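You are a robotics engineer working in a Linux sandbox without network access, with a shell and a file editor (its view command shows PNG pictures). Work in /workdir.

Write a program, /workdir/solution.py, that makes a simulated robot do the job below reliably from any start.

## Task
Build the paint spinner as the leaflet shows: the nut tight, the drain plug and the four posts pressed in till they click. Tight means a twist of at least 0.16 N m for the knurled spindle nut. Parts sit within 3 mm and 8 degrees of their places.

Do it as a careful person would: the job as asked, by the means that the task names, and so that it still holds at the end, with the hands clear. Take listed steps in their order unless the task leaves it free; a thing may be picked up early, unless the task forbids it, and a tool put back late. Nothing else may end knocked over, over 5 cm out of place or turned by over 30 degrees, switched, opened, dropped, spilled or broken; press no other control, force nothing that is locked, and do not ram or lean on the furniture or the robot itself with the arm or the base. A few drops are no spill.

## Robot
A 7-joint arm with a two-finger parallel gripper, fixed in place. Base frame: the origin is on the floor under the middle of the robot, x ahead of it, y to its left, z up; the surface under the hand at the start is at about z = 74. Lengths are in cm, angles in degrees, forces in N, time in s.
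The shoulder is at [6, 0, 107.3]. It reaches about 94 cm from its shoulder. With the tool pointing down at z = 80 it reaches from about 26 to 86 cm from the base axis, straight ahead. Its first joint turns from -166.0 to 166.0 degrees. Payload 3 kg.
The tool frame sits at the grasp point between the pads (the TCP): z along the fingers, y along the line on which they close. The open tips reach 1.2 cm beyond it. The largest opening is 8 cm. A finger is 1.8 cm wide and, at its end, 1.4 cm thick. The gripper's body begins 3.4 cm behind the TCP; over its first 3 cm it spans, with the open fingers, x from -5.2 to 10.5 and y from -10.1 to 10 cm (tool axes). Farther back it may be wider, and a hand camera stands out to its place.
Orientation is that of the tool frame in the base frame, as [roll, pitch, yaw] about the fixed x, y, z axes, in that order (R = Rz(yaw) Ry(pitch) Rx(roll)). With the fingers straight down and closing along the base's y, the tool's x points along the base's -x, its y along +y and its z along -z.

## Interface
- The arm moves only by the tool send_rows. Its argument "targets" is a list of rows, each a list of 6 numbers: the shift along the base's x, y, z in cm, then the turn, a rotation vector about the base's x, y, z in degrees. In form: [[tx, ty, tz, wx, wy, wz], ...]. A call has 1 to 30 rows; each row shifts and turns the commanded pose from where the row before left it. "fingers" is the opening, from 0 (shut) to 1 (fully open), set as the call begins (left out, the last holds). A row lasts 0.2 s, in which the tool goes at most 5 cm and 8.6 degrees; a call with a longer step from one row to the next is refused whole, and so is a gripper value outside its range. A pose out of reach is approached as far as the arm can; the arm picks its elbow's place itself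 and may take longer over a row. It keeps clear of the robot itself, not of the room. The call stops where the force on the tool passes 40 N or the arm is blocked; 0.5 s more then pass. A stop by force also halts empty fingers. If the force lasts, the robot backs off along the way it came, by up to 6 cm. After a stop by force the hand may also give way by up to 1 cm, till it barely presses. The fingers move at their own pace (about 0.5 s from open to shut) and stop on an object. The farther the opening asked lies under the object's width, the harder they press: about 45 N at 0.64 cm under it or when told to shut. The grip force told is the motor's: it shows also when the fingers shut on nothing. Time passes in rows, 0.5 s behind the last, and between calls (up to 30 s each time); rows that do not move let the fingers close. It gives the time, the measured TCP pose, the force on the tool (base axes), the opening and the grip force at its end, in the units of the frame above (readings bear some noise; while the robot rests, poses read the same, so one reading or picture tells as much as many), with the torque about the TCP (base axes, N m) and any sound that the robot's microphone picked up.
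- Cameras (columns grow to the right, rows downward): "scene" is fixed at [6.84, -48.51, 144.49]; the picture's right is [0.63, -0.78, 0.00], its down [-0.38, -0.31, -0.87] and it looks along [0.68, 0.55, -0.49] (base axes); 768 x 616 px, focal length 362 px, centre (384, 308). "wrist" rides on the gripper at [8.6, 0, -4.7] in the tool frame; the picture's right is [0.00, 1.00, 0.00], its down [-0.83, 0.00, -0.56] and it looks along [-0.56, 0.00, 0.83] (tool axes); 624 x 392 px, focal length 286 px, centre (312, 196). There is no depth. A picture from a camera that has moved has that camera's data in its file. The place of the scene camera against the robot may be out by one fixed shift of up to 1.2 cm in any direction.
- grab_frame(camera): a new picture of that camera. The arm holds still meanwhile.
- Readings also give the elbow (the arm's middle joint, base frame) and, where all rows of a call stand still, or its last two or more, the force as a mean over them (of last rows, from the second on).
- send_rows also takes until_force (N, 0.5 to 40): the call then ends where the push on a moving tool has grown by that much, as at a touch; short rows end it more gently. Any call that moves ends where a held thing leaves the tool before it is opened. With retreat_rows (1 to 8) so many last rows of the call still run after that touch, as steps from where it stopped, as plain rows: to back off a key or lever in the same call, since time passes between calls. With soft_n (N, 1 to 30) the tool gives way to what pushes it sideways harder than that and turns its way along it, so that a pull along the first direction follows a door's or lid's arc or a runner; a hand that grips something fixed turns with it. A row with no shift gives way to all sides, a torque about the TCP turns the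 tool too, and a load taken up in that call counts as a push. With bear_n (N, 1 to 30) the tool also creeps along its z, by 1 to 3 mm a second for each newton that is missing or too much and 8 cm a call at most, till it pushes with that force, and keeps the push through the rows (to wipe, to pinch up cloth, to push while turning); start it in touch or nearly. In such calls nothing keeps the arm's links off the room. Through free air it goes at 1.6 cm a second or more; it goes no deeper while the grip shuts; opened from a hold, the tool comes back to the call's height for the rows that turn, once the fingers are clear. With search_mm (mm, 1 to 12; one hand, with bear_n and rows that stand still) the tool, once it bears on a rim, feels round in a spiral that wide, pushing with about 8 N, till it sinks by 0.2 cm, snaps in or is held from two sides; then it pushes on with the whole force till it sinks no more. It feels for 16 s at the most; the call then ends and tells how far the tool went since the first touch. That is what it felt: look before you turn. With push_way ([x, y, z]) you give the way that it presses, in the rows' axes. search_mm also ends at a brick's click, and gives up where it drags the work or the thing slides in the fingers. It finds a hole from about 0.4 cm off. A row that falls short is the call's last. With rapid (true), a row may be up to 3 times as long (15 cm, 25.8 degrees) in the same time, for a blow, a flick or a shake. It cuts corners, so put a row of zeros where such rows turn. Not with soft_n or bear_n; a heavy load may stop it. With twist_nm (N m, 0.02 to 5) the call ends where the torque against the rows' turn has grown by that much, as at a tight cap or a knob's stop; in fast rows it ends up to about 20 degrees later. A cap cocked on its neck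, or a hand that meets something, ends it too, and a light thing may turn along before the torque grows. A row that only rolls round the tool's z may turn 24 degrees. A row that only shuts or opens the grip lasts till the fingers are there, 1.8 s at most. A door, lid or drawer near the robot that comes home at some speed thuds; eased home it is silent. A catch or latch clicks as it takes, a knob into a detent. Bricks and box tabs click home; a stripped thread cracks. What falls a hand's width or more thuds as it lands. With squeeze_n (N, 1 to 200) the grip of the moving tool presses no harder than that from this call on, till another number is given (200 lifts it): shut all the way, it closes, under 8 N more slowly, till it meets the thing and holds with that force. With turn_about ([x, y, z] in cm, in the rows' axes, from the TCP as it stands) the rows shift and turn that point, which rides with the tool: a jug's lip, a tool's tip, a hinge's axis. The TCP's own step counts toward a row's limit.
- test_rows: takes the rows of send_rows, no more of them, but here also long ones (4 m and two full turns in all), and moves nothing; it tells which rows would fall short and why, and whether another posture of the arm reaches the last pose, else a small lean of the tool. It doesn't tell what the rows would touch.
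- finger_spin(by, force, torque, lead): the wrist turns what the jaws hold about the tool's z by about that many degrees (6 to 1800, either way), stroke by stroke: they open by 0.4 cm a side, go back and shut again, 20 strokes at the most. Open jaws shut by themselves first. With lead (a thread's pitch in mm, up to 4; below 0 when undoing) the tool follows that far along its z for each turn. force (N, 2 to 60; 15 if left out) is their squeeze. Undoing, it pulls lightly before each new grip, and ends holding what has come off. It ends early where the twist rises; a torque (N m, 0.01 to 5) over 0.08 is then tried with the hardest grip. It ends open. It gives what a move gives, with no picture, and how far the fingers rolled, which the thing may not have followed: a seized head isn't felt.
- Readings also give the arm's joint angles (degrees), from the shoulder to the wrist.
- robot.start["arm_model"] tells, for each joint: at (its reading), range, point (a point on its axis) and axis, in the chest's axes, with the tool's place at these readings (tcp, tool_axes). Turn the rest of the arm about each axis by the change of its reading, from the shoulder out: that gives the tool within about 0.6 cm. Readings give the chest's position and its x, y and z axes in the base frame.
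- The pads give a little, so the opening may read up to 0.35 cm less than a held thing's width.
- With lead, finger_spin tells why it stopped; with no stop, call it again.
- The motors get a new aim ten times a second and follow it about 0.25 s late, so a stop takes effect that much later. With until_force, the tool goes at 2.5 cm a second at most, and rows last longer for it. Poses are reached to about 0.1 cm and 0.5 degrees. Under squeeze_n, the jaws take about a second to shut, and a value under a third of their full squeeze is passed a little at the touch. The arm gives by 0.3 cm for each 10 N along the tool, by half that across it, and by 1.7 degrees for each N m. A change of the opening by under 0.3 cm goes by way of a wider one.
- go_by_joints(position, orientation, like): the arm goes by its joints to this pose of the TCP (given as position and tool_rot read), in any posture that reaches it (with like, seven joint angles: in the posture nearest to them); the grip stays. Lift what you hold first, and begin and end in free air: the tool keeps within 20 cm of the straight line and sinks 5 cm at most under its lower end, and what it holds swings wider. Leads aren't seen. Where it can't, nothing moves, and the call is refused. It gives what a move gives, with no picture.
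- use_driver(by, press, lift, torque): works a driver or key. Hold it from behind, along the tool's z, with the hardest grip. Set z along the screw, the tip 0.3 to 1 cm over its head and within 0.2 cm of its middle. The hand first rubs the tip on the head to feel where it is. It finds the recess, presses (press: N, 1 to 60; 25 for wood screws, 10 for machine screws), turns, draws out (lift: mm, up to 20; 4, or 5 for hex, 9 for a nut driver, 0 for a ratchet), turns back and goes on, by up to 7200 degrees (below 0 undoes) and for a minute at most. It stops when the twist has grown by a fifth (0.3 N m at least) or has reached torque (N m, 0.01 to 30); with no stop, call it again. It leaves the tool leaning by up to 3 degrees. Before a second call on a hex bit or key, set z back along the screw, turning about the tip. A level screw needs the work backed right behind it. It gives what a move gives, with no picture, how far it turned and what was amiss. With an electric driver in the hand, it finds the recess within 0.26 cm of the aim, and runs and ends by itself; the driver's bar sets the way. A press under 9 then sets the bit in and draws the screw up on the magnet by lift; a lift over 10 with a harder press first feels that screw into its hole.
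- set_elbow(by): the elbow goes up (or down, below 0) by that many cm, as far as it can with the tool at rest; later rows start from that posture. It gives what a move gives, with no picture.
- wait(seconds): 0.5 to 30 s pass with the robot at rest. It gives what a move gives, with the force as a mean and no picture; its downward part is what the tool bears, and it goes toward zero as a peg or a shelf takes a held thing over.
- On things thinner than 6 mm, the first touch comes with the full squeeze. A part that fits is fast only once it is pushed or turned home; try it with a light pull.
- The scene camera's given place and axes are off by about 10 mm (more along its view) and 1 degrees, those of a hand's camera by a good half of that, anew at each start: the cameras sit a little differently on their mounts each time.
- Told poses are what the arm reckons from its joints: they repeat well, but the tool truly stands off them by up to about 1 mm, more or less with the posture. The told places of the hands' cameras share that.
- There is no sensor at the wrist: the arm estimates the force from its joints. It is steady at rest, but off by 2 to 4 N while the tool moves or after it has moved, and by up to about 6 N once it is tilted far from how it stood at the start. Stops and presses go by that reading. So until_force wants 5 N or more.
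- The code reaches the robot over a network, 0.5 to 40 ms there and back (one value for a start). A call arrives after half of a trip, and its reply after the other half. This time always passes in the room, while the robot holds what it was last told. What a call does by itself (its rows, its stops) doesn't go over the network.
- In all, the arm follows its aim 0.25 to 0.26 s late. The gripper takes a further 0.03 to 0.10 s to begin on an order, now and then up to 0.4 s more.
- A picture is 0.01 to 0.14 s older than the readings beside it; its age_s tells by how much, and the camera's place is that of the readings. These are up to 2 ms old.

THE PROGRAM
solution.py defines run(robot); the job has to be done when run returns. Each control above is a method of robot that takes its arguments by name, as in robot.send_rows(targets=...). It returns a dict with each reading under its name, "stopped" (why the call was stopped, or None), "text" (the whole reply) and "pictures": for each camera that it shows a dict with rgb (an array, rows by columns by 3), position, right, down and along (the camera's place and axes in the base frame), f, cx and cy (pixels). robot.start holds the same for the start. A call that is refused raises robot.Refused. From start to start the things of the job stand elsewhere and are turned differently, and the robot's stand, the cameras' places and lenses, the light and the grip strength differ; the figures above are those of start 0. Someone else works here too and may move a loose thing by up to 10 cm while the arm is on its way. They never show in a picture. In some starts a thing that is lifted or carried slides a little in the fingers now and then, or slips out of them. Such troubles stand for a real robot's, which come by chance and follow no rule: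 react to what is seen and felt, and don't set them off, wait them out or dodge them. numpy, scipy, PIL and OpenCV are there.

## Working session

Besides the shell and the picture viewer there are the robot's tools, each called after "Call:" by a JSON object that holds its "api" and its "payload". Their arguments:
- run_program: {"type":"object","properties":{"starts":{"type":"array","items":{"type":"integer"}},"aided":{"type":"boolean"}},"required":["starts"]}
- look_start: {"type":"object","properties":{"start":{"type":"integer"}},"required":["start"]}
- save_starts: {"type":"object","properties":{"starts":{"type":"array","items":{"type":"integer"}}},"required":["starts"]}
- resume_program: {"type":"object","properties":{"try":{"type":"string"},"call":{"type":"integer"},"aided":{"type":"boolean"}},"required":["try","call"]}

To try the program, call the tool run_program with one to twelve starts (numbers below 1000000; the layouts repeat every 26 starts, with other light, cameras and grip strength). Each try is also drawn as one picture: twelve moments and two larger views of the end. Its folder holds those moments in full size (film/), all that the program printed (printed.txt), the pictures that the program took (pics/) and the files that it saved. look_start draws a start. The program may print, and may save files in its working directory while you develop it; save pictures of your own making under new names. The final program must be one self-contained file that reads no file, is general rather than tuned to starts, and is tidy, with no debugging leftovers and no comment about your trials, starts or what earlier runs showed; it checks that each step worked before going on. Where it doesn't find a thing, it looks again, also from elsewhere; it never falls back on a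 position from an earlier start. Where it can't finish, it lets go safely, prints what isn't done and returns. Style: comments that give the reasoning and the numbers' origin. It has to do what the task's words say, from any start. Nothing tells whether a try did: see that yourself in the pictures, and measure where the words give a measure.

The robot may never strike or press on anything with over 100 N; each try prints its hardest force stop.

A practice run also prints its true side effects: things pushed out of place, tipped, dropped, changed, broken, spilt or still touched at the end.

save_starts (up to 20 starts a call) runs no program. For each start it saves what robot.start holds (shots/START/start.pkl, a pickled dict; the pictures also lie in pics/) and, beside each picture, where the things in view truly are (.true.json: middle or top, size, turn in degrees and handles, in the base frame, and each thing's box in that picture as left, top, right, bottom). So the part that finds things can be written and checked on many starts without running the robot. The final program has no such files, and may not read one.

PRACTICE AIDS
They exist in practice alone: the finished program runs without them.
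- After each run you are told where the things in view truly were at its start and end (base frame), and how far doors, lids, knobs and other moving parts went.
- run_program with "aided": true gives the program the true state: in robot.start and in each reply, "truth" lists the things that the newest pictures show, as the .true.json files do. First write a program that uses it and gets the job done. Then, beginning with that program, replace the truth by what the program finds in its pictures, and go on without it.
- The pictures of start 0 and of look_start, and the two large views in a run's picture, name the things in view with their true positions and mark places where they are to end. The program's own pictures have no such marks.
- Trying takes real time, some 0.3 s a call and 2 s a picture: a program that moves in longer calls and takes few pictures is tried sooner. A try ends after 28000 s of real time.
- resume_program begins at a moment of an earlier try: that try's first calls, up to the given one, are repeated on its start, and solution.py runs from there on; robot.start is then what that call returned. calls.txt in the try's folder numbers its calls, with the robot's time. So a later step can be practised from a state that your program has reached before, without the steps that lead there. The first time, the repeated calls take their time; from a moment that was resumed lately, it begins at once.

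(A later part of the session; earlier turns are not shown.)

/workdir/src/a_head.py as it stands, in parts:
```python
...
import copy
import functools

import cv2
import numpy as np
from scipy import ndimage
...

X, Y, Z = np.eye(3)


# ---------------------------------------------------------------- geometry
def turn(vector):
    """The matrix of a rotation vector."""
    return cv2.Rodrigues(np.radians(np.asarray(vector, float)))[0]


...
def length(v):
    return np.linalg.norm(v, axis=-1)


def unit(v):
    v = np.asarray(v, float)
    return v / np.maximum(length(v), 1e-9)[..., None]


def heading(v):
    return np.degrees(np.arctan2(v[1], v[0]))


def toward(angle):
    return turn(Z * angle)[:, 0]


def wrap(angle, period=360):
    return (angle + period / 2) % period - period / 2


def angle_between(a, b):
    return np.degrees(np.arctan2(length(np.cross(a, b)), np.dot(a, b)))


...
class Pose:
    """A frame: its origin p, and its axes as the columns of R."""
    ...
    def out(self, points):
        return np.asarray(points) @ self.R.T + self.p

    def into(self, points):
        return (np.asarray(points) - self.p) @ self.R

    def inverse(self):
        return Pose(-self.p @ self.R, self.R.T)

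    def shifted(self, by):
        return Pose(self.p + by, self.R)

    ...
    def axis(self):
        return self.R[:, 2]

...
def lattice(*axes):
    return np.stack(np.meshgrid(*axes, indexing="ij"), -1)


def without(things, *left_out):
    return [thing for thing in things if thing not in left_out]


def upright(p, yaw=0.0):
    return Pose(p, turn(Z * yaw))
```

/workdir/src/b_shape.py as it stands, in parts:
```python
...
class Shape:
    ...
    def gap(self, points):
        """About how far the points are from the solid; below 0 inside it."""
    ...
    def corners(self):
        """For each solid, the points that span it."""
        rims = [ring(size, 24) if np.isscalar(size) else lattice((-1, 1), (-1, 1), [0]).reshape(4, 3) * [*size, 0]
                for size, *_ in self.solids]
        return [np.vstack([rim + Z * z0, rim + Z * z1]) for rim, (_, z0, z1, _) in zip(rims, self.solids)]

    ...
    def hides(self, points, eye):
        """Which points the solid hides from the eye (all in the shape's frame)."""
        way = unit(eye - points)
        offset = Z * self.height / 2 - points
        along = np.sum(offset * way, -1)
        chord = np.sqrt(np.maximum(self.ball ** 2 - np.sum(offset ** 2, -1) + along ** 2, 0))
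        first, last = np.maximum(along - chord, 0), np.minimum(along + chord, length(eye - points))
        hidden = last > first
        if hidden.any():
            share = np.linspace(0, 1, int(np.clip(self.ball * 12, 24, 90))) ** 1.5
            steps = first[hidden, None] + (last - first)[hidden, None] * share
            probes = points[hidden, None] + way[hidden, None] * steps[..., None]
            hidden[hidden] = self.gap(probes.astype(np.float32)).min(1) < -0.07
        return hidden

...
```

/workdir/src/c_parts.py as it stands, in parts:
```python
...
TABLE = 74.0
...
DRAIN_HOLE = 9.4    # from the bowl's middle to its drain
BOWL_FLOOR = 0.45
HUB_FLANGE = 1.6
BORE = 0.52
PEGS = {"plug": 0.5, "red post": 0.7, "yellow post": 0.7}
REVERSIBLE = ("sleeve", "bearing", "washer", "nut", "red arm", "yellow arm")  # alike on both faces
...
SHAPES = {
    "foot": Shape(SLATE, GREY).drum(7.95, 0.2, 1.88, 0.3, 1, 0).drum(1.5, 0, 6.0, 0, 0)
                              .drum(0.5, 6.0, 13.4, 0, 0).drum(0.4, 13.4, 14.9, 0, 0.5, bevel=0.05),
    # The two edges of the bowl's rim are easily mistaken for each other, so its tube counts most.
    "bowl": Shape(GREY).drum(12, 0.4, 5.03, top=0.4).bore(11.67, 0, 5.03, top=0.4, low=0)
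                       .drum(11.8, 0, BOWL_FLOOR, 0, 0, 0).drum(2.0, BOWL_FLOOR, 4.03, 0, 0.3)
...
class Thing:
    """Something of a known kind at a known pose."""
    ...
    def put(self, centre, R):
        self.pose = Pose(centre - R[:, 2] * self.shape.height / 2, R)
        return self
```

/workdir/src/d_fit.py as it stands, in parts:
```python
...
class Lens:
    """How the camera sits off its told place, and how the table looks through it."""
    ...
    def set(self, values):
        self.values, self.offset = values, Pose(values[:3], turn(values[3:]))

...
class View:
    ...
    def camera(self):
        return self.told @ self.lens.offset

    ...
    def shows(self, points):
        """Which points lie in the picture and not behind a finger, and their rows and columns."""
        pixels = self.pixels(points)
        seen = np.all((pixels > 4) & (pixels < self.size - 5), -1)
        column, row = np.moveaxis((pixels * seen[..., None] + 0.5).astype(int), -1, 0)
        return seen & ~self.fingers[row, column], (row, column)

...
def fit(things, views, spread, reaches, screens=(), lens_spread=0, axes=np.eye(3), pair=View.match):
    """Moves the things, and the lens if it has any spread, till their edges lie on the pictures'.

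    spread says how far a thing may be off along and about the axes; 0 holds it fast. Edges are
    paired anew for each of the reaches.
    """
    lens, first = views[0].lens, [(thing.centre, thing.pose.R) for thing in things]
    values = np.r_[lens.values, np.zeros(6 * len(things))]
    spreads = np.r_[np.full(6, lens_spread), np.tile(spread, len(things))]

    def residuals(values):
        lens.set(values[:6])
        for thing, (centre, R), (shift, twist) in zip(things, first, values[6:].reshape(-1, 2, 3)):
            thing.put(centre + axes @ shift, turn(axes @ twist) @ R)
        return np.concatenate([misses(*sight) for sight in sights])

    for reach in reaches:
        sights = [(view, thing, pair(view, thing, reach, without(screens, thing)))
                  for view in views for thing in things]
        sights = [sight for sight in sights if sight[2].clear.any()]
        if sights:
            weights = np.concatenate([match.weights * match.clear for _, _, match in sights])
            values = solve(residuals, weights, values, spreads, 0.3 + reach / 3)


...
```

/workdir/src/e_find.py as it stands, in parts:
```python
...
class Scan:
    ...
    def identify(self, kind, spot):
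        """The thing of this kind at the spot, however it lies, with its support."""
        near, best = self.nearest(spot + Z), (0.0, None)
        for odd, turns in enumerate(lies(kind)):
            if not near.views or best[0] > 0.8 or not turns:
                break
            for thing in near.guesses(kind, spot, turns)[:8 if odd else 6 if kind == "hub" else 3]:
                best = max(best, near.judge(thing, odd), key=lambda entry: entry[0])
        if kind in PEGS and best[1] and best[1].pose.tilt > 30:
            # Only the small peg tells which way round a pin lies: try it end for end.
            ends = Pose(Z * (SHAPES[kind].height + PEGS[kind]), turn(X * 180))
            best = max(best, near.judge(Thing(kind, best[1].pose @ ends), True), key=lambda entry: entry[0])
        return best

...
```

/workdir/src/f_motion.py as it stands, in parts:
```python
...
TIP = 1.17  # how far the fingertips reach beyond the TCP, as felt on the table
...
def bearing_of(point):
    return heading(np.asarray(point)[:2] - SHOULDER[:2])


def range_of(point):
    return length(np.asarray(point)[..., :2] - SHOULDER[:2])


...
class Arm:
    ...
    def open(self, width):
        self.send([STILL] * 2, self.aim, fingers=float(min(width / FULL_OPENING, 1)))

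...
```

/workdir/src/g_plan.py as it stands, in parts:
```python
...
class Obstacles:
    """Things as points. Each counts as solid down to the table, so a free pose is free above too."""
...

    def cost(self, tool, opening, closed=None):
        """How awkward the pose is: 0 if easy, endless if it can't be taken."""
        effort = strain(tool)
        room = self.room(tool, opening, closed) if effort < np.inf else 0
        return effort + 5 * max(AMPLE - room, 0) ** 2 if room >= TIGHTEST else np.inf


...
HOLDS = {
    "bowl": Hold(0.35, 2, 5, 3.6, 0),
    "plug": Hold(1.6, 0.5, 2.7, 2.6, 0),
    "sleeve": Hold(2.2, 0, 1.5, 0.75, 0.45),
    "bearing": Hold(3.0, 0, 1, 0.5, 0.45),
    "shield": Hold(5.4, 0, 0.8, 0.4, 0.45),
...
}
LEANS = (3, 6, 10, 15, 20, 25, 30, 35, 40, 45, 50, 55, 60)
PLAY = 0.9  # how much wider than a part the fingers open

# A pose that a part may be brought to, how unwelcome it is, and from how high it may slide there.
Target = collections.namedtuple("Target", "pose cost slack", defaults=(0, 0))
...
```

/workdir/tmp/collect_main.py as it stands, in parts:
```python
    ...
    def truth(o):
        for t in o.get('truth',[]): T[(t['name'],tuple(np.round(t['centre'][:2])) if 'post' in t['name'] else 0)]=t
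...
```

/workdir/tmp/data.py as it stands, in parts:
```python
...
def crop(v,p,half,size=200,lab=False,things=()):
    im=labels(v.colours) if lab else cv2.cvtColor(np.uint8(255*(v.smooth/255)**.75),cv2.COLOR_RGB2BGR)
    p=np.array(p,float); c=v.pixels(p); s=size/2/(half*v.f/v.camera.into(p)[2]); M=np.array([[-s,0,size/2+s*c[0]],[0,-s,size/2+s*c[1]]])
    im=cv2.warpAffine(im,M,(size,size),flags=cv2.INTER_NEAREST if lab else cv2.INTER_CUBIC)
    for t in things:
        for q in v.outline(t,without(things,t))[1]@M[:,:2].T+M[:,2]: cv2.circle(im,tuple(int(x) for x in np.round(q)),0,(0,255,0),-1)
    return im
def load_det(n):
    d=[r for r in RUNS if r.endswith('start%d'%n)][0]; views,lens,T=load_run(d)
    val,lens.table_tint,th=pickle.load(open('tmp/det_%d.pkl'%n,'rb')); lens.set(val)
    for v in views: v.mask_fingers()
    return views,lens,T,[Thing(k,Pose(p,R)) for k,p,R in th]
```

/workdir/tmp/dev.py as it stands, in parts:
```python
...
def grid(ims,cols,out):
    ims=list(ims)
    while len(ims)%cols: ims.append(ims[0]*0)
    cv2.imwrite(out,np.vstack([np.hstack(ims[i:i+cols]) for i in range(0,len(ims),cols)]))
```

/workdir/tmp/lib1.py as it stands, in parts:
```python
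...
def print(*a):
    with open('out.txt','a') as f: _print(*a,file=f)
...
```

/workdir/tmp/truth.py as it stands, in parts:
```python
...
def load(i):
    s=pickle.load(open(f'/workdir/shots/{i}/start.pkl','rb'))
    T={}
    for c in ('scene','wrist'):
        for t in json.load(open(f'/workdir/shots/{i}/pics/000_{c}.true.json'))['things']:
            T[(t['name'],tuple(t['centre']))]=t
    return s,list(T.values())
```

```bash
cd /workdir && cat tmp/dev.py tmp/det.sh; cat tmp/collect_main.py; ls runs; ls runs/016_start0 | head -20; cat tmp/sheet.py
```

```text
def draw(view,items,s=4,pad=12,size=300,crop=True,screens=()):
    im=cv2.cvtColor(np.uint8(view.smooth),cv2.COLOR_RGB2BGR); im=(255*(im/255.)**0.75).astype(np.uint8)
    P=[view.outline(t,[s for s in screens if s is not t])[1] for t in items]; P=np.vstack(P) if P else np.zeros((0,2))
    if not crop:
        for p in P: cv2.circle(im,tuple(int(x) for x in np.round(p)),0,(0,255,0),-1)
        return im[::-1,::-1].copy()
    if not len(P): return np.zeros((size,size,3),np.uint8)
    c=(P.min(0)+P.max(0))/2; h=(P.max(0)-P.min(0)).max()/2+pad; s=size/2/h
    M=np.array([[-s,0,size/2+s*c[0]],[0,-s,size/2+s*c[1]]])
    im=cv2.warpAffine(im,M,(size,size),flags=cv2.INTER_CUBIC)
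    for p in P@M[:,:2].T+M[:,2]: cv2.circle(im,tuple(int(x) for x in np.round(p)),0,(0,255,0),-1)
    return im
def grid(ims,cols,out):
    ims=list(ims)
    while len(ims)%cols: ims.append(ims[0]*0)
    cv2.imwrite(out,np.vstack([np.hstack(ims[i:i+cols]) for i in range(0,len(ims),cols)]))
export OMP_NUM_THREADS=1 OPENBLAS_NUM_THREADS=1; (python tmp/det.py 0 1 2 3 4 5 > tmp/o1.txt 2>&1 &  python tmp/det.py 7 10 11 13 16 18 > tmp/o2.txt 2>&1; wait); cat tmp/o1.txt tmp/o2.txt | sed 's/ [01]s//g; s/.workdir.runs.016_//; s/ foot spot.*//; s/| [a-z ]* 0.[89][0-9] |/|/g; s/| [a-z ]* 0.[89][0-9] |/|/g; s/\(\.[0-9][0-9]\)[0-9]*/\1/g'
import json
def run(robot):
    arm=Arm(robot); log=[]; T={}; out=open('out.txt','w')
    def truth(o):
        for t in o.get('truth',[]): T[(t['name'],tuple(np.round(t['centre'][:2])) if 'post' in t['name'] else 0)]=t
    truth(robot.start)
    def go(P,**k):
        poses=sweep(arm.aim,P,4.5)
        for i in range(0,len(poses),8):
            ok=arm.follow(poses[i:i+8],rest=int(i+8>=len(poses)),**k)
            if arm.aim.p[2]>91: arm.square_up()
        print(ok,np.round(P.p-arm.pose.p,2),np.round(turn_of(P.R@arm.pose.R.T),1),np.round(posture(P)),arm.reply['joint angles'],arm.stopped,file=out,flush=True)
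    def snap(tag):
        o=robot.grab_frame(camera='wrist'); c=o['pictures']['wrist']; truth(o)
        log.append(dict(tag=tag,opening=arm.opening,truth=o['truth'],force=arm.reply['finger_force'],position=list(map(float,c['position']))))
    def ring(bs,r,h,lean,w,tag):
        for b in bs:
            R=hand_turn(b,lean); go(Pose(around(b,r,74+h)-R@MOUNT.p,R),fingers=w); snap(tag)
    bs=list(np.arange(-60,91,30))
    if bearing_of(arm.pose.p)>20: bs=bs[::-1]
    ring(bs,27,33,0,0,'r1')
    B=[bearing_of(t['centre']) for t in T.values()]
    lo,hi=min(B)-6,max(B)+3; n=int((hi-lo)/20)+2
    b2=np.linspace(lo,hi,n)
    if bs[-1]>0: b2=b2[::-1]
    ring(b2,64,26,-12,1,'r2')
    ring(((b2[1:]+b2[:-1])/2)[::-1],45,26,-12,1,'r3')
    foot=[q for q in T.values() if 'foot' in q['name']][0]
    P=np.array(foot['centre']); b=bearing_of(P)
    for y,leans in ((0,(0,)),(-45,(-20,-10,0)),(-90,(10,0)),(45,(15,)),(90,(-20,-10,0)),(140,(-20,-30))):
        for lean in leans:
            V=viewpoint([*P[:2],83],b+y,lean,22)
            if reachable(V): go(V,fingers=1); snap('foot'); break
    for t in sorted(T.values(),key=lambda t:-bearing_of(t['centre'])):
        n=t['name']; P=np.array(t['centre']); b=bearing_of(P)
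        if n=='leaflet' or 'bowl' in n or 'foot' in n: continue
        if not(t['tilt']>0 or 'washer' in n or (int(P[0]*10)%6==0)): continue
        for y in (-50,50):
            d=22 if 'arm' in n else 17
            for lean in (-10,0,10,20):
                V=viewpoint(P,b+y,lean,d)
                if reachable(V): break
            else:
                V=viewpoint(P,b+y*.5,10,d+3)
            if length(V.p[:2]-foot['centre'][:2])<15 or V.p[2]<81: V.p[2]=max(V.p[2],87 if length(V.p[:2]-foot['centre'][:2])>8 else 91)
            if y<0 or length(P[:2]-foot['centre'][:2])<18: go(Pose([*arm.aim.p[:2],93],arm.aim.R)); go(Pose([*V.p[:2],93],V.R))
            go(V,fingers=1); snap(n)
    json.dump(log,open('log.json','w'))
003_start2
004_start2
005_start17
006_start17
007_start17
008_start17
009_start17
010_start17
011_start17
012_start23
013_start13
013_start16
013_start24
014_start24
015_start24
016_start0
016_start1
016_start10
016_start11
016_start13
016_start16
016_start18
016_start2
016_start3
016_start4
016_start5
016_start7
017_start0
calls.txt
film
film.png
log.json
out.txt
pics
printed.txt
solution.py
import sys,cv2,numpy as np
def sheet(files,cols,out,scale=1):
    ims=[cv2.imread(f) for f in files]
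    ims=[cv2.resize(i,None,fx=scale,fy=scale,interpolation=cv2.INTER_CUBIC if scale>1 else cv2.INTER_AREA) for i in ims]
    h=max(i.shape[0] for i in ims);w=max(i.shape[1] for i in ims)
    rows=(len(ims)+cols-1)//cols
    S=np.zeros((rows*h,cols*w,3),np.uint8)
    for k,i in enumerate(ims):
        cv2.putText(i,'/'.join(files[k].split('/')[-3:]),(3,12),0,0.4,(0,255,0),1)
        S[k//cols*h:k//cols*h+i.shape[0],k%cols*w:k%cols*w+i.shape[1]]=i
    cv2.imwrite(out,S)
if __name__=='__main__':
    sheet(sys.argv[4:],int(sys.argv[2]),sys.argv[1],float(sys.argv[3]))
```

View /workdir/start0/pics/000_scene.png

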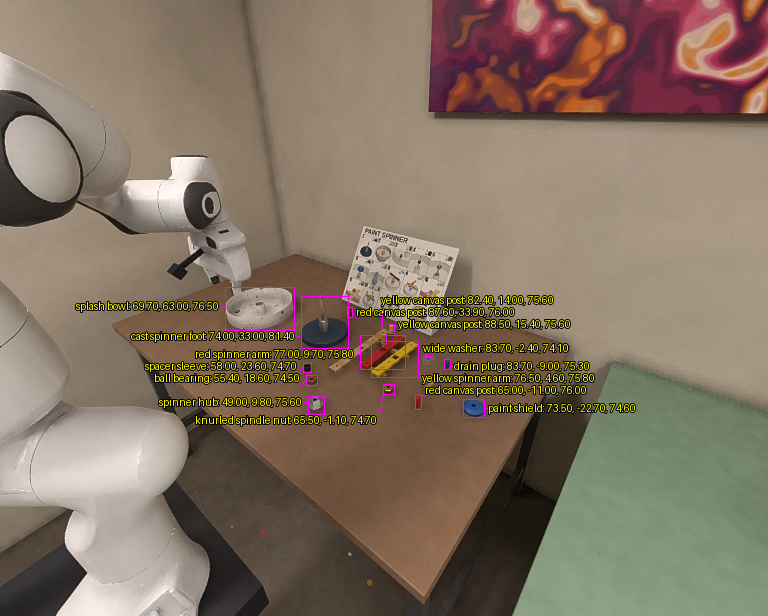

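View /workdir/runs/011_start17/film.png

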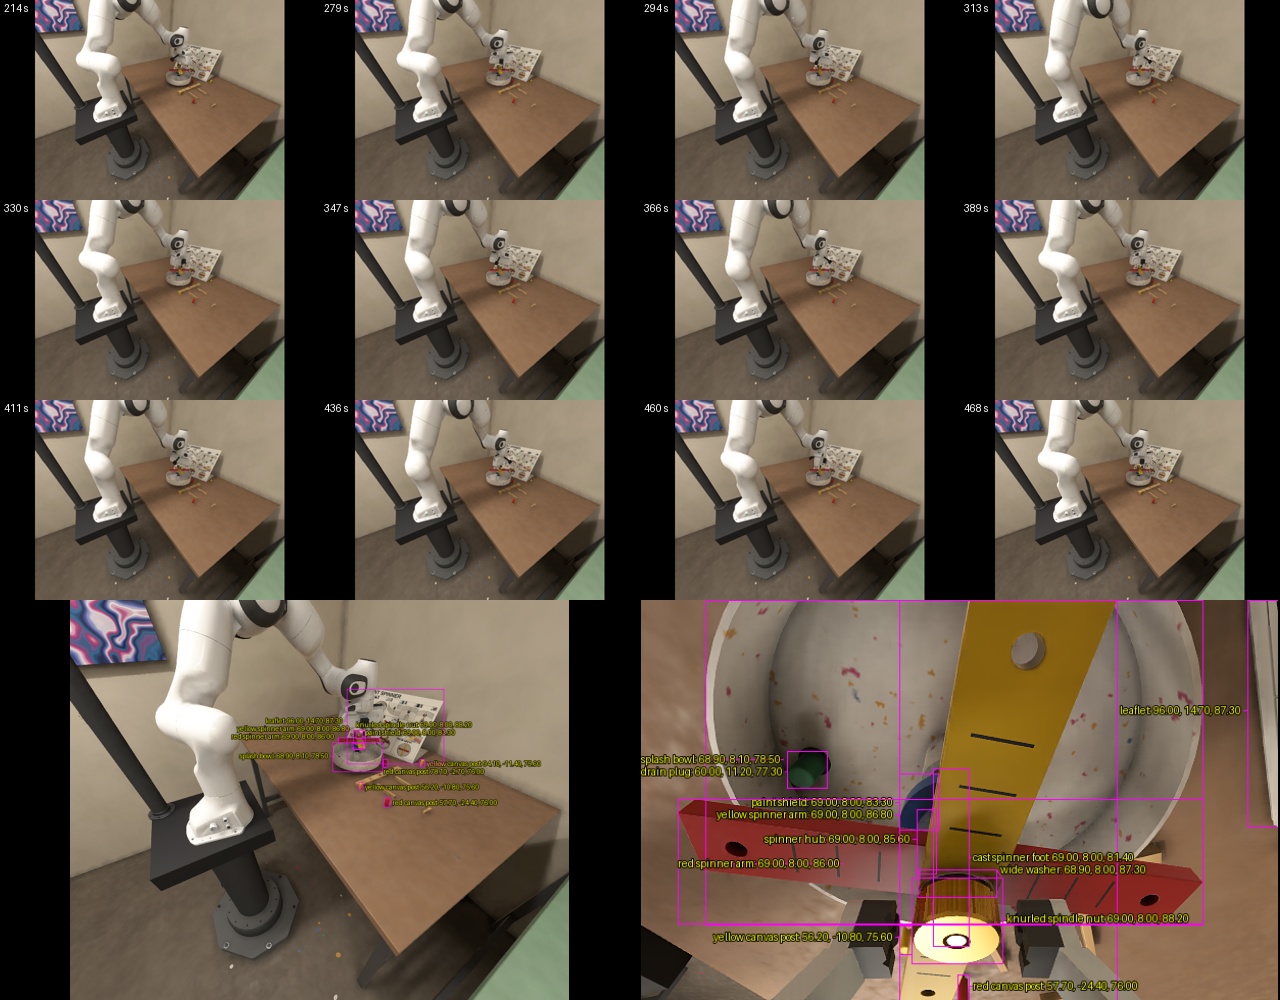

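```bash
cd /workdir && ls runs/003_start2/pics | head -40; ls runs/005_start17/pics runs/006_start17/pics runs/007_start17/pics | grep -c png; python -c "
import json
print(json.dumps(json.load(open('shots/0/pics/000_scene.true.json')))[:3000])"; cat tmp/lib1.py
```

```text
000_scene.json
000_scene.png
000_wrist.json
000_wrist.png
003_wrist.json
003_wrist.png
006_wrist.json
006_wrist.png
008_wrist.json
008_wrist.png
010_wrist.json
010_wrist.png
012_wrist.json
012_wrist.png
014_wrist.json
014_wrist.png
018_wrist.json
018_wrist.png
023_wrist.json
023_wrist.png
027_wrist.json
027_wrist.png
48
{"time_s": 0.0, "things": [{"name": "splash bowl", "centre": [69.7, 63.0, 76.5], "size": [24.0, 24.0, 5.0], "yaw": -144.0, "tilt": 0, "foot_top_z": [74.0, 79.0], "box": [225, 287, 294, 330]}, {"name": "spacer sleeve", "centre": [58.0, 23.6, 74.7], "size": [2.2, 2.2, 1.5], "yaw": 122.0, "tilt": 0, "foot_top_z": [74.0, 75.5], "box": [303, 363, 311, 372]}, {"name": "ball bearing", "centre": [55.4, 18.6, 74.5], "size": [3.0, 3.0, 1.0], "yaw": 81.0, "tilt": 0, "foot_top_z": [74.0, 75.0], "box": [306, 375, 317, 385]}, {"name": "paint shield", "centre": [73.5, -22.7, 74.6], "size": [5.4, 5.4, 1.3], "yaw": -83.0, "tilt": 0, "foot_top_z": [74.0, 75.3], "box": [463, 399, 484, 417]}, {"name": "spinner hub", "centre": [49.0, 9.8, 75.6], "size": [3.8, 3.8, 3.2], "yaw": -113.0, "tilt": 0, "foot_top_z": [74.0, 77.1], "box": [308, 396, 324, 414]}, {"name": "wide washer", "centre": [83.7, -2.4, 74.1], "size": [2.8, 2.8, 0.2], "yaw": -55.0, "tilt": 0, "foot_top_z": [74.0, 74.2], "box": [423, 356, 433, 363]}, {"name": "red spinner arm", "centre": [77.0, 9.7, 75.8], "size": [19.0, 2.8, 0.8], "yaw": 1.0, "tilt": 0, "foot_top_z": [75.4, 76.2], "box": [360, 335, 405, 369]}, {"name": "yellow spinner arm", "centre":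 [76.5, 4.6, 75.8], "size": [19.0, 2.8, 0.8], "yaw": -2.0, "tilt": 0, "foot_top_z": [75.4, 76.2], "box": [371, 341, 418, 377]}, {"name": "drain plug", "centre": [83.7, -9.0, 75.3], "size": [1.6, 1.6, 2.7], "yaw": -135.0, "tilt": 0, "foot_top_z": [74.0, 76.7], "box": [444, 359, 450, 369]}, {"name": "red canvas post", "centre": [65.0, -11.0, 76.0], "size": [1.5, 1.5, 4.1], "yaw": -34.0, "tilt": 0, "foot_top_z": [74.0, 78.1], "box": [415, 395, 421, 409]}, {"name": "red canvas post", "centre": [87.6, 33.9, 76.0], "size": [1.5, 1.5, 4.1], "yaw": 36.0, "tilt": 0, "foot_top_z": [74.0, 78.1], "box": [347, 307, 352, 317]}, {"name": "yellow canvas post", "centre": [88.5, 15.4, 75.6], "size": [1.5, 1.5, 3.3], "yaw": 41.0, "tilt": 0, "foot_top_z": [74.0, 77.3], "box": [389, 324, 394, 333]}, {"name": "yellow canvas post", "centre": [82.4, 14.0, 75.6], "size": [1.5, 1.5, 3.3], "yaw": 73.0, "tilt": 0, "foot_top_z": [74.0, 77.3], "box": [381, 333, 386, 343]}, {"name": "knurled spindle nut", "centre": [65.5, -1.1, 74.7], "size": [2.8, 2.8, 1.4], "yaw": -122.0, "tilt": 0, "foot_top_z": [74.0, 75.4], "box": [383, 384, 394, 394]}, {"name": "cast spinner foot", "centre": [74.0, 33.0, 81.4], "size": [16.0, 16.0, 14.9], "yaw": -90.0, "tilt": 0, "foot_top_z": [74.0, 88.9], "box": [301, 296, 348, 348]}]}
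import numpy as np, pickle, time
from scipy.spatial.transform import Rotation as Ro
DOWN=np.diag([-1.,1,-1])
def rz(a): return Ro.from_euler('z',a,degrees=True).as_matrix()
def ry(a): return Ro.from_euler('y',a,degrees=True).as_matrix()
def rx(a): return Ro.from_euler('x',a,degrees=True).as_matrix()
def ori(yaw=0,lean=0,side=0): return rz(yaw)@ry(-lean)@rx(side)@DOWN
CAM=np.array([8.57,0,-4.71]); ALONG=np.array([-0.5633,0,0.8262])
class Arm:
    def __init__(s,robot):
        s.r=robot; s.take(robot.start)
    def take(s,o):
        s.o=o; s.p=np.array(o['position'],float); s.R=Ro.from_euler('xyz',o['tool_rot'],degrees=True).as_matrix(); return o
    def rows(s,p,R=None,step=4.5,turn=8):
        R=s.R if R is None else R
        d=np.array(p,float)-s.p; w=Ro.from_matrix(R@s.R.T).as_rotvec(degrees=True)
        n=int(max(1,np.ceil(np.linalg.norm(d)/step),np.ceil(np.linalg.norm(w)/turn)))
        return [list(map(float,np.r_[d,w]/n))]*n
    def go(s,p,R=None,step=4.5,turn=8,**k):
        rows=s.rows(p,R,step,turn)
        while rows:
            o=s.take(s.r.send_rows(targets=rows[:30],**k)); rows=rows[30:]
            if o['stopped']: print('STOP',o['stopped']); break
        return o
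    def send(s,rows,**k):
        return s.take(s.r.send_rows(targets=[list(map(float,r)) for r in rows],**k))
    def lookat(s,P,dist,R):
        cam=np.array(P,float)-R@ALONG*dist
        s.go(cam-R@CAM,R)

def brief(tag,o):
    keep={k:v for k,v in o.items() if k not in('text','truth','pictures','chest position','chest axes','elbow','joint angles',"joints allow a turn about the tool's z of",'arm_model') and v is not None}
    print(tag,' '.join(f'{k[:5]}={v}' for k,v in keep.items()))
class Job(Arm):
    def __init__(s,robot):
        s.T={}; s.log=[]; super().__init__(robot)
    def take(s,o):
        super().take(o); s.tr(o); return o
    def tr(s,o):
        seen={}
        for t in o.get('truth',[]): seen.setdefault(t['name'],[]).append(t)
        s.T.update(seen)
    def get(s,n,k=0): return [v for kk,v in s.T.items() if n in kk][0][k]
    def say(s,n):
        for t in [v for kk,v in s.T.items() if n in kk][0]: print('   TRUE',n,t['centre'],t['yaw'],t['tilt'],t['foot_top_z'])
    def snap(s,tag,cam='wrist'):
        o=s.r.grab_frame(camera=cam); s.tr(o)
        s.log.append(dict(tag=tag,cam=o['pictures'][cam],o={k:v for k,v in s.o.items() if k!='pictures'},truth=o.get('truth')))
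        pickle.dump(s.log,open('log.pkl','wb'))
    def up(s,z): return s.go([s.p[0],s.p[1],z])
    def exact(s,p,R=None,**k):
        s.go(p,R,**k); return s.go(p,R)
Z0=[[0]*6]
_print=print
def print(*a):
    with open('out.txt','a') as f: _print(*a,file=f)
def brief(tag,o):
    std=('text','truth','pictures','chest position','chest axes','elbow','joint angles',"joints allow a turn about the tool's z of",'arm_model','clock','position','tool_rot','force','torque','grip_width','finger_force','mean force','stops so far')
    print(tag,o['clock'],o['position'],o['tool_rot'],'F',o['force'],'T',o['torque'],'w',o['grip_width'],o['finger_force'],' '.join(f'{k[:30]}={str(v)[:70]}' for k,v in o.items() if k not in std and v is not None and not k.startswith('stopped in')))
```

```bash
cd /workdir && python - <<'EOF'
s=open('src/g_plan.py').read()
i=s.index('# A pose that a part may be brought to')
s=s[:i]+'''# tool is the hand's pose as it takes the part, and grip is that pose in the part's frame.
Plan = collections.namedtuple("Plan", "cost tool grip width opening")
NO_PLAN = Plan(np.inf, None, None, 0, 0)


def alike(kind, pose):
    """The poses in which the part would be just as it is in this one."""
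    step = 180 if "arm" in kind else 90 if kind == "hub" else 10
    if step == 10:
        pose = Pose(pose.p, turn(Z * heading(pose.axis)) @ turn(Y * pose.tilt))
    flips = [Pose()] + [Pose(Z * SHAPES[kind].height, turn(X * 180))] * (kind in REVERSIBLE)
    return [pose @ flip @ upright(0 * Z, spin) for flip in flips for spin in range(0, 360, step)]


def is_rolled(part):
    """Whether it is an arm that lies so far over that the pads can't meet its sides."""
    return "arm" in part.kind and abs(part.pose.R[2, 1]) > 0.25


def pinches(part, pose):
    """Where and along what the fingers may close on the part in this pose, with a cost for each."""
    middle, (along, across, axis) = pose.out(Z * HOLDS[part.kind].point), pose.R.T
    if part.kind == "bowl":
        return [(middle + BOWL_WALL * across, side * across, 0) for side in (1, -1)]
    if "arm" in part.kind:
        across = unit(np.cross(Z, along)) if is_rolled(part) else across
        return [(middle + off * along, across, 0.3 * abs(off)) for off in (0, 1, -1, 2, -2, 3.5, -3.5)]
    return [(middle, turn(axis * spin) @ across, 0) for spin in range(0, 90 if part.kind == "hub" else 1, 10)]


def grips(part, floor):
    """Yields a plan, its surroundings not yet weighed, for each way in which the part can be held."""
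    hold, thin = HOLDS[part.kind], is_flat_washer(part)
    for pose in alike(part.kind, part.pose):
        wall = np.outer(np.linspace(hold.low, hold.high, 12) - hold.point, pose.axis)
        for point, across, cost in pinches(part, pose):
            if abs(across[2]) > 0.3 or (part.kind in REVERSIBLE and pose.tilt > 100):
                continue
            down = unit(across * across[2] - Z)
            width = np.ptp(pose.out(part.shape.corners[0]) @ across) if "arm" in part.kind else hold.width
            for lean, aside in itertools.product(LEANS, (0,) if part.shape.ball > 4 else (0, 0.5, -0.5)):
                R = np.c_[np.cross(across, down), across, down] @ turn(Y * lean)
                tool = Pose(point - R @ [aside, 0, hold.depth], R)
                tips = TIP * -R[2, 2] + 0.9 * abs(R[2, 0]) + (width / 2 + 2) * abs(R[2, 1])
                tool.p[2] = max(tool.p[2], floor + tips + (0.02 if thin else 0.18))
                # The pads have to cover the part's wall by some margin on every side.
                x, _, z = tool.into(point + wall).T
                if np.min([0.9 - abs(x), TIP - z, z + 1], 0).max() > (0.1 if thin else 0.25):
                    skew = abs(lean) + angle_between(-tool.axis, pose.axis)
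                    yield Plan(cost + skew / 40 + abs(aside) + 4 * abs(across[2]), tool,
                               pose.inverse() @ tool, width, width)


def best_target(grip, width, targets, obstacles, limit=np.inf):
    """Of the targets, each a cost and a pose of the part, the cheapest for this grip under the limit."""
    options = []
    for cost, pose in targets:
        tool = pose @ grip
        if tool.axis[2] < -0.35:
            # The wrist's roll costs a little, which keeps the camera on the robot's side.
            options.append((cost + abs(wrap(heading(tool.R[:, 1]) - 90 - bearing_of(tool.p))) / 600, tool, pose))
    best = np.inf, None
    for cost, tool, pose in sorted(options, key=first):
        if cost >= min(limit, best[0]):
            break
        best = min(best, (cost + obstacles.cost(tool, width + PLAY, width), pose), key=first)
    return best


def plan(part, floor, targets_for, obstacles):
    """The best grip in which the part can be both taken and brought to one of that grip's targets."""
    best, endings = NO_PLAN, {}
    if obstacles.covers(part):
        return best
    for cost, tool, grip, width, _ in sorted(grips(part, floor), key=first):
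        if cost >= best.cost:
            break
        key = tuple(np.round(np.r_[grip.p, grip.R.ravel()], 2))
        if cost + endings.get(key, 0) >= best.cost:
            continue
        taking, opening = min((extra + obstacles.cost(tool, width + play, width), width + play) for play, extra in
                              ((2 * PLAY, 0), (PLAY, 0.2), (PLAY / 2, 1)))
        if key not in endings and cost + taking < best.cost:
            endings[key] = best_target(grip, width, targets_for(grip), obstacles, best.cost - cost)[0]
        best = min(best, Plan(cost + taking + endings.get(key, np.inf), tool, grip, width, opening), key=first)
    return best


def resting(kind, spot, grip):
    """Targets on the table: upright, or as nearly so as the hand can come in this grip."""
    targets, hinge = [], unit(np.cross(grip.axis, -Z))
    for tilt in range(0, int(angle_between(grip.axis, -Z)) + 1, 10):
        part = Thing(kind).put(0 * Z, turn(hinge * tilt))
        lying = part.pose.shifted(-Z * part.lowest)
        targets += [((tilt > 0) + tilt / 15, upright(spot, yaw) @ lying) for yaw in range(0, 360, 20)]
    return targets


'''
s=s.replace("LEANS = (3, 6, 10, 15, 20, 25, 30, 35, 40, 45, 50, 55, 60)","LEANS = (-2.5, 2.5, *range(-60, 61, 5))")
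s=s.replace('''    def cost(self, tool''','''    def covers(self, part):
        """Whether something lies on the part or hangs over it."""
        return any(self.gap(part.shape, part.pose.shifted(Z * lift)) < -0.05 for lift in np.arange(0.6, 5, 0.1))

    def cost(self, tool''')
open('src/g_plan.py','w').write(s)
s=open('src/a_head.py').read()
s=s.replace("import functools\n","import functools\nimport itertools\nimport operator\n").replace("X, Y, Z = np.eye(3)\n","X, Y, Z = np.eye(3)\nfirst = operator.itemgetter(0)\n")
open('src/a_head.py','w').write(s)
s=open('src/e_find.py').read().replace("key=lambda entry: entry[0]","key=first")
open('src/e_find.py','w').write(s)
s=open('src/d_fit.py').read().replace("lens, first = views[0].lens","lens, before = views[0].lens").replace("zip(things, first, values","zip(things, before, values")
open('src/d_fit.py','w').write(s)
s=open('src/b_shape.py').read().replace("first, last =","enter, leave =").replace("hidden = last > first","hidden = leave > enter").replace("first[hidden, None] + (last - first)","enter[hidden, None] + (leave - enter)")
open('src/b_shape.py','w').write(s)
s=open('src/c_parts.py').read()
s=s.replace("BOWL_FLOOR = 0.45\n","BOWL_WALL = 11.85   # from the bowl's middle to that of its wall\nBOWL_FLOOR = 0.45\n")
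s+='''def is_flat_washer(part):
    return part.kind == "washer" and abs(part.pose.axis[2]) > 0.985


'''
open('src/c_parts.py','w').write(s)
EOF
cat > tmp/plantest.py <<'EOF'
exec(open('tmp/data.py').read())
SEAT={"bowl": 2.0, "sleeve": 6.2, "bearing": 7.7, "shield": 8.7, "hub": 10.0, "red arm": 11.6, "yellow arm": 12.4, "washer": 13.2, "nut": 14.3}
for n in map(int,sys.argv[1:]):
    val,tint,th=pickle.load(open('tmp/det_%d.pkl'%n,'rb')); lens=Lens(); lens.set(val)
    things=[Thing(k,Pose(p,R)) for k,p,R in th]
    get=lambda k:[t for t in things if t.kind==k]
    foot=get('foot')[0]; leaf=get('leaflet')[0]; rack=get('rack')[0]
    exec(open('tmp/truth.py').read()); tf=[t for t in load(n)[1] if 'foot' in t['name']][0]
    back=leaf.pose.yaw+wrap(rack.pose.yaw-leaf.pose.yaw,180)
    print('layout',n,'foot r %.0f b %.0f true yaw %.0f rack %.1f leaf %.1f'%(range_of(foot.pose.p),bearing_of(foot.pose.p),tf['yaw'],back,leaf.pose.yaw))
    seq=[(get('bowl')[0],upright(foot.pose.p+Z*2))]+[(get('plug')[0],upright(foot.pose.p-toward(back)*9.4+Z*1.9))]
    for k in ("sleeve","bearing","shield","hub","red arm","yellow arm","washer","nut"): seq.append((get(k)[0],upright(foot.pose.p+Z*SEAT[k],back+(90 if k=='red arm' else 0))))
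    for k,z,y in (('red post',11.65,90),('yellow post',12.45,0)):
        for i,t in enumerate(get(k)): seq.append((t,upright(foot.pose.p+Z*z+toward(back+y+180*i)*8)))
    txt=''
    for part,seat in seq:
        t0=time.time(); ob=Obstacles(without(things,part),lens)
        high=seat if part.kind in PEGS or part.kind in('bowl','nut') else Pose([*seat.p[:2],TABLE+13.9],seat.R)
        T=[(0,p) for p in alike(part.kind,high)]
        P=plan(part,TABLE,lambda g:T,ob)
        if P.tool is None: txt+=f' | {part.kind} NONE cov={ob.covers(part)} r={range_of(part.pose.p):.0f} d={length((part.pose.p-foot.pose.p)[:2]):.0f} {time.time()-t0:.0f}s'
        elif P.cost>.3 or time.time()-t0>3: txt+=f' | {part.kind} c={P.cost:.1f} lean={angle_between(P.tool.axis,-Z):.0f}/{angle_between(P.grip.axis,-Z):.0f} play={P.opening-P.width:.1f} {time.time()-t0:.0f}s'
        part.pose=seat
    print(txt,flush=True)
EOF
export OMP_NUM_THREADS=1 OPENBLAS_NUM_THREADS=1; (timeout 550 python tmp/plantest.py 0 1 2 3 4 5 > tmp/o1.txt 2>&1 & timeout 550 python tmp/plantest.py 7 10 11 13 16 18 > tmp/o2.txt 2>&1; wait); cat tmp/o1.txt tmp/o2.txt
```

```text
layout 0 foot r 76 b 26 true yaw -90 rack -0.1 leaf -0.9
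 | red arm c=0.7 lean=0/0 play=0.9 0s | red post NONE cov=False r=88 d=14 5s | yellow post c=4.8 lean=45/45 play=1.8 6s | yellow post c=1.7 lean=10/10 play=1.8 6s
Traceback (most recent call last):
  File "/workdir/tmp/plantest.py", line 8, in <module>
    exec(open('tmp/truth.py').read()); tf=[t for t in load(n)[1] if 'foot' in t['name']][0]
                                          ~~~~~~~~~~~~~~~~~~~~~~~~~~~~~~~~~~~~~~~~~~~~~~^^^
IndexError: list index out of range
Traceback (most recent call last):
  File "/workdir/tmp/plantest.py", line 8, in <module>
    exec(open('tmp/truth.py').read()); tf=[t for t in load(n)[1] if 'foot' in t['name']][0]
                                          ~~~~~~~~~~~~~~~~~~~~~~~~~~~~~~~~~~~~~~~~~~~~~~^^^
IndexError: list index out of range
```

```bash
cd /workdir && sed -i "s/tf=\[t for t in load(n)\[1\] if 'foot' in t\['name'\]\]\[0\]/tf=([t for t in load(n)[1] if 'foot' in t['name']]+[{'yaw':999}])[0]/" tmp/plantest.py
export OMP_NUM_THREADS=1 OPENBLAS_NUM_THREADS=1; (timeout 550 python tmp/plantest.py 0 1 2 3 4 5 > tmp/o1.txt 2>&1 & timeout 550 python tmp/plantest.py 7 10 11 13 16 18 > tmp/o2.txt 2>&1; wait); cat tmp/o1.txt tmp/o2.txt
```

```text
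layout 0 foot r 76 b 26 true yaw -90 rack -0.1 leaf -0.9
 | red arm c=0.7 lean=0/0 play=0.9 0s | red post NONE cov=False r=88 d=14 5s | yellow post c=4.8 lean=45/45 play=1.8 7s | yellow post c=1.7 lean=10/10 play=1.8 6s
layout 1 foot r 72 b 59 true yaw 999 rack 45.0 leaf 42.7
 | plug c=0.6 lean=0/0 play=1.8 1s | bearing c=1.8 lean=10/10 play=1.8 8s | red arm c=0.6 lean=0/0 play=0.9 0s | red post c=2.5 lean=50/40 play=1.8 0s | yellow post c=2.2 lean=10/10 play=1.8 20s | yellow post c=2.4 lean=35/35 play=1.8 3s
layout 2 foot r 65 b 16 true yaw -90 rack 0.0 leaf -2.5
 | plug c=1.2 lean=2/2 play=1.8 3s | sleeve c=0.6 lean=2/2 play=1.8 2s | shield c=0.8 lean=15/15 play=1.8 1s | yellow arm NONE cov=True r=64 d=31 0s | red post c=0.8 lean=15/15 play=1.8 6s | red post c=0.6 lean=0/0 play=1.8 1s | yellow post c=0.6 lean=0/0 play=1.8 1s | yellow post c=3.4 lean=20/69 play=1.8 0s
layout 3 foot r 65 b 16 true yaw 999 rack -0.1 leaf -0.1
 | plug c=0.5 lean=5/5 play=1.8 1s | sleeve c=0.7 lean=2/2 play=1.8 1s | hub c=0.4 lean=0/0 play=1.8 1s | red arm c=1.2 lean=0/0 play=1.8 0s | yellow arm c=0.7 lean=0/4 play=1.8 0s | nut NONE cov=True r=60 d=36 0s | yellow post c=3.7 lean=40/40 play=1.8 3s
layout 4 foot r 65 b 16 true yaw 999 rack -0.0 leaf 3.7
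 | shield c=1.8 lean=35/35 play=1.8 2s | red arm c=1.1 lean=0/0 play=1.8 0s | yellow arm NONE cov=True r=66 d=32 0s | nut c=2.1 lean=20/20 play=0.9 13s | red post NONE cov=False r=79 d=14 20s | red post c=0.5 lean=0/0 play=1.8 1s | yellow post c=0.7 lean=2/2 play=1.8 2s | yellow post c=1.5 lean=20/20 play=1.8 16s
layout 5 foot r 66 b -33 true yaw -135 rack -44.9 leaf -43.7
 | plug c=1.8 lean=2/2 play=1.8 5s | shield c=0.8 lean=15/15 play=1.8 1s | red arm c=3.4 lean=15/15 play=1.8 1s | yellow arm NONE cov=True r=68 d=32 0s | washer c=1.6 lean=15/14 play=1.8 2s | nut c=0.7 lean=2/2 play=1.8 4s | red post c=1.7 lean=2/2 play=1.8 7s | yellow post c=1.2 lean=15/15 play=1.8 1s
layout 7 foot r 69 b 24 true yaw 999 rack -0.1 leaf 3.7
 | hub c=1.1 lean=15/15 play=1.8 6s | red arm c=0.8 lean=1/0 play=1.8 0s | washer NONE cov=False r=65 d=42 2s | red post c=1.6 lean=30/30 play=1.8 2s | yellow post c=0.8 lean=2/2 play=1.8 5s
layout 10 foot r 71 b 28 true yaw 999 rack 0.0 leaf -5.0
 | sleeve c=1.9 lean=35/35 play=1.8 2s | red arm c=0.9 lean=0/6 play=0.9 0s | red post NONE cov=False r=81 d=13 15s | yellow post c=0.5 lean=5/5 play=1.8 2s
layout 11 foot r 74 b 22 true yaw -90 rack -0.0 leaf -0.2
 | bearing c=1.3 lean=25/25 play=1.8 1s | red arm c=0.6 lean=0/0 play=0.9 0s | red post c=1.3 lean=15/15 play=1.8 11s | yellow post c=0.5 lean=5/5 play=1.8 0s | yellow post c=2.7 lean=20/69 play=1.8 1s
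layout 13 foot r 72 b 59 true yaw 999 rack 44.9 leaf 43.6
 | plug c=2.1 lean=15/15 play=1.8 3s | sleeve c=2.2 lean=2/2 play=0.5 6s | red arm c=2.7 lean=0/0 play=0.9 1s | yellow arm NONE cov=True r=80 d=34 0s | red post NONE cov=True r=71 d=12 0s
layout 16 foot r 66 b -33 true yaw -135 rack -45.0 leaf -45.7
 | plug c=0.6 lean=0/0 play=1.8 1s | hub c=1.8 lean=0/0 play=1.8 7s | red arm c=0.4 lean=0/0 play=0.9 0s | red post c=1.8 lean=25/38 play=0.9 0s | yellow post NONE cov=True r=54 d=13 0s
layout 18 foot r 66 b 16 true yaw -90 rack -0.0 leaf -0.0
 | plug c=0.9 lean=0/0 play=1.8 3s | red arm c=2.1 lean=0/0 play=1.8 1s | nut c=1.5 lean=15/15 play=1.8 10s | red post NONE cov=False r=70 d=17 2s | yellow post c=1.4 lean=5/5 play=1.8 3s
```

```bash
cd /workdir && cat > tmp/v.py <<'EOF'
exec(open('tmp/data.py').read())
ims=[]
for n,kind in ((2,'yellow arm'),(3,'nut'),(4,'yellow arm'),(5,'yellow arm'),(13,'yellow arm'),(7,'washer')):
    views,lens,T,things=load_det(n)
    part=[t for t in things if t.kind==kind][0]
    for o in without(things,part):
        ob=Obstacles([o],lens)
        g=[ob.gap(part.shape,part.pose.shifted(Z*l)) for l in (0,.3,.6,1,1.5,2)]
        if min(g)<0.1: print(n,kind,o.kind,np.array(g),o.pose.tilt)
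    vs=sorted([v for v in views if v.shows(part.centre)[0]],key=lambda v:length(v.camera.p-part.centre))[:2]
    ims+=[crop(v,part.centre,11 if 'arm' in kind else 5,350,things=things) for v in vs]
grid(ims,4,'tmp/a.png')
EOF
python tmp/v.py
```

```text
2 yellow arm rest [-0.36 -0.39 -0.31 -0.07  0.28  0.72] 0.0
2 yellow arm rest [0.01 0.27 0.54 0.89 1.33 1.77] 0.0
3 nut rest [ 0.   -0.26 -0.26 -0.26  0.1   0.6 ] 0.0
4 yellow arm rest [-0.34 -0.39 -0.39 -0.19  0.16  0.48] 0.0
4 yellow arm rest [-0.38 -0.32 -0.4  -0.23  0.16  0.49] 0.0
5 yellow arm rest [-0.33 -0.37 -0.35 -0.25  0.16  0.46] 0.0
5 yellow arm rest [-0.39 -0.35 -0.35 -0.26  0.15  0.56] 0.0
13 yellow arm rest [-0.12  0.18 -0.02 -0.38  0.12  0.61] 0.0
7 washer block [-0.06 -0.03  0.19  0.49  0.85  1.22] 0.0
```

View /workdir/tmp/a.png

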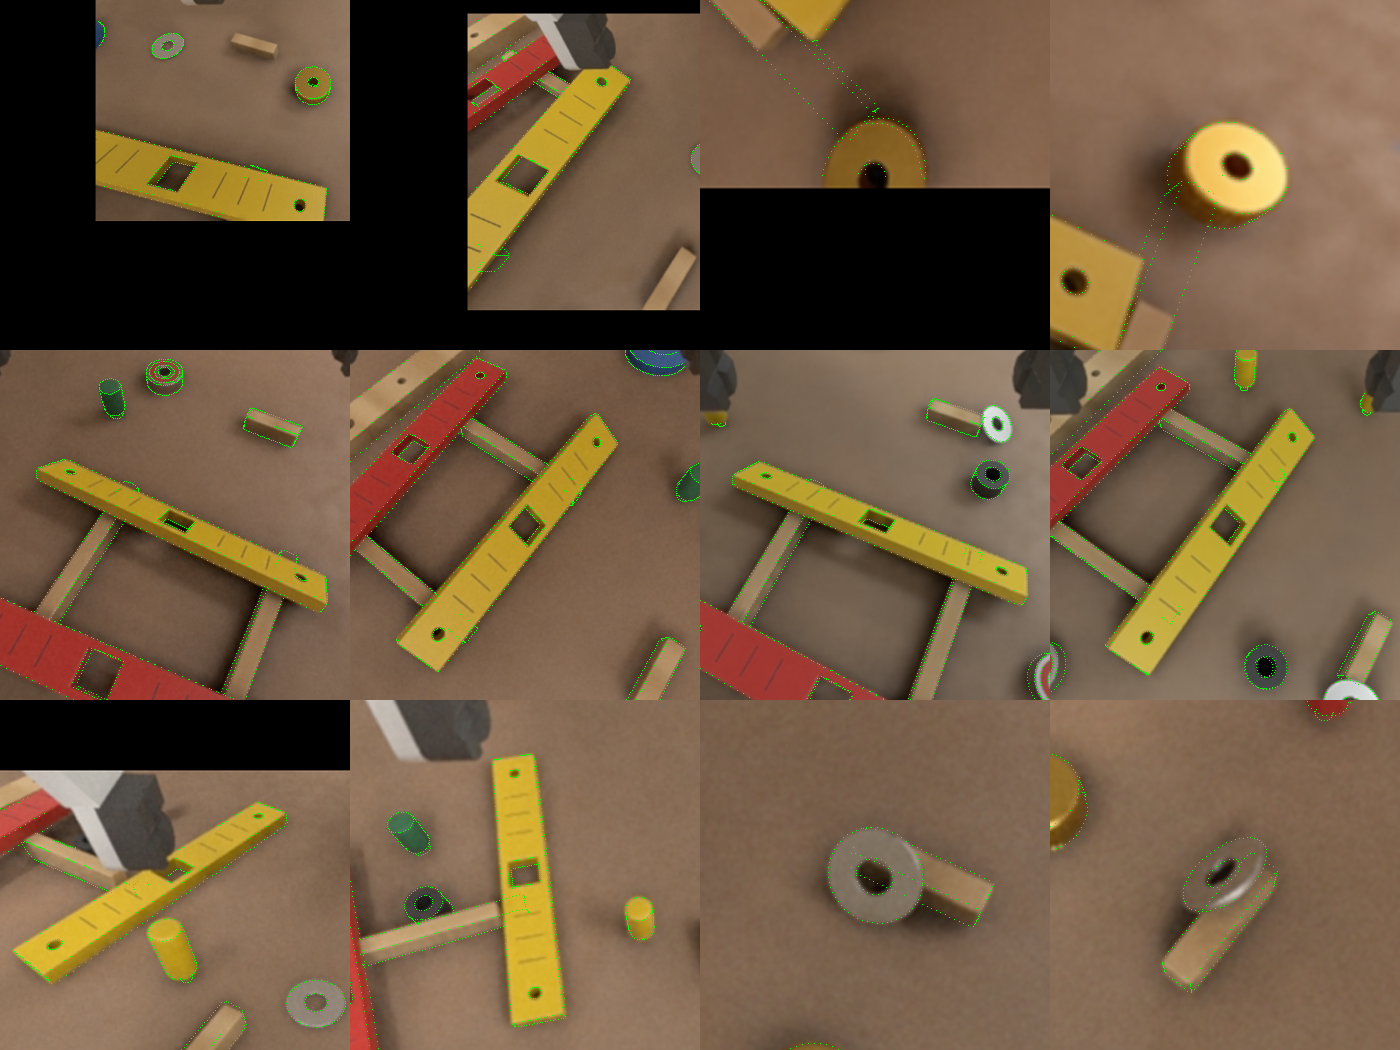

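```bash
cd /workdir && cat > tmp/v.py <<'EOF'
exec(open('tmp/data.py').read())
ims=[]
for n in (0,1,2,3,4,5,7,10,11,13,16,18):
    views,lens,T,things=load_det(n)
    get=lambda k:[t for t in things if t.kind==k]
    foot=get('foot')[0]; leaf=get('leaflet')[0]; rack=get('rack')[0]
    back=leaf.pose.yaw+wrap(rack.pose.yaw-leaf.pose.yaw,180); F=upright(foot.pose.p,back)
    print(n,[(t.kind,np.round(F.into(t.pose.p)[:2],1).tolist(),round(wrap(t.pose.yaw-back,180))) for t in things if t.kind in('rack','rest','block')])
    # orthophoto at z=75.4
    g=F.out(lattice(np.arange(14,-14,-.08),np.arange(-14,-42,-.08),[1.4])[:,:,0])
    acc=[]; 
    for v in views:
        s,at=v.shows(g); im=v.smooth[at].copy(); im[~s]=np.nan
        if s.mean()>.3: acc.append(im)
    im=np.nan_to_num(np.nanmedian(acc,0)); ims.append(np.uint8(255*(im/255)**.75)[...,::-1])
grid(ims,4,'tmp/a.png')
EOF
python tmp/v.py 2>/dev/null
```

```text
0 [('rack', [0.6, -16.5], 0), ('rest', [-5.0, -25.8], 90), ('rest', [6.0, -25.8], 90), ('block', [-0.5, -42.5], 0)]
1 [('rack', [0.5, -16.5], 0), ('rest', [6.0, -25.8], 90), ('rest', [-5.0, -25.8], 90), ('block', [-0.6, -42.4], 0)]
2 [('rack', [0.6, -16.5], 0), ('rest', [-5.0, -28.4], 90), ('rest', [6.0, -25.8], 90), ('block', [-5.0, -22.8], 89)]
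3 [('rack', [0.6, -16.5], 0), ('rest', [6.0, -28.0], -90), ('rest', [-4.9, -29.5], -89), ('block', [-0.5, -42.4], 0)]
4 [('rack', [0.6, -16.5], 0), ('rest', [6.0, -28.1], -90), ('rest', [-5.0, -28.2], -90), ('block', [-0.5, -42.5], 0)]
5 [('rack', [0.5, -16.5], 0), ('rest', [6.0, -28.1], -90), ('rest', [-5.0, -27.8], 90), ('block', [-0.5, -42.4], 0)]
7 [('rack', [0.6, -16.5], 0), ('rest', [-5.0, -25.8], -90), ('rest', [6.1, -25.8], -90), ('block', [-0.4, -42.5], 1)]
10 [('rack', [0.5, -16.5], 0), ('rest', [-5.0, -25.8], 90), ('rest', [6.0, -25.8], 90), ('block', [-0.5, -42.5], 1)]
11 [('rack', [0.6, -16.5], 0), ('rest', [6.0, -25.8], -90), ('rest', [-5.0, -25.8], -90), ('block', [-0.5, -42.5], -1)]
13 [('rack', [0.6, -16.5], 0), ('rest', [6.0, -27.5], -90), ('rest', [-5.0, -27.6], 90), ('block', [-0.4, -42.5], 1)]
16 [('rack', [0.6, -16.5], 0), ('rest', [6.0, -25.8], -90), ('rest', [-5.0, -25.8], -90), ('block', [-0.5, -42.4], 1)]
18 [('rack', [0.6, -16.5], 0), ('rest', [6.0, -26.3], -90), ('rest', [-5.0, -27.1], 88), ('block', [-0.5, -42.4], 1)]
```

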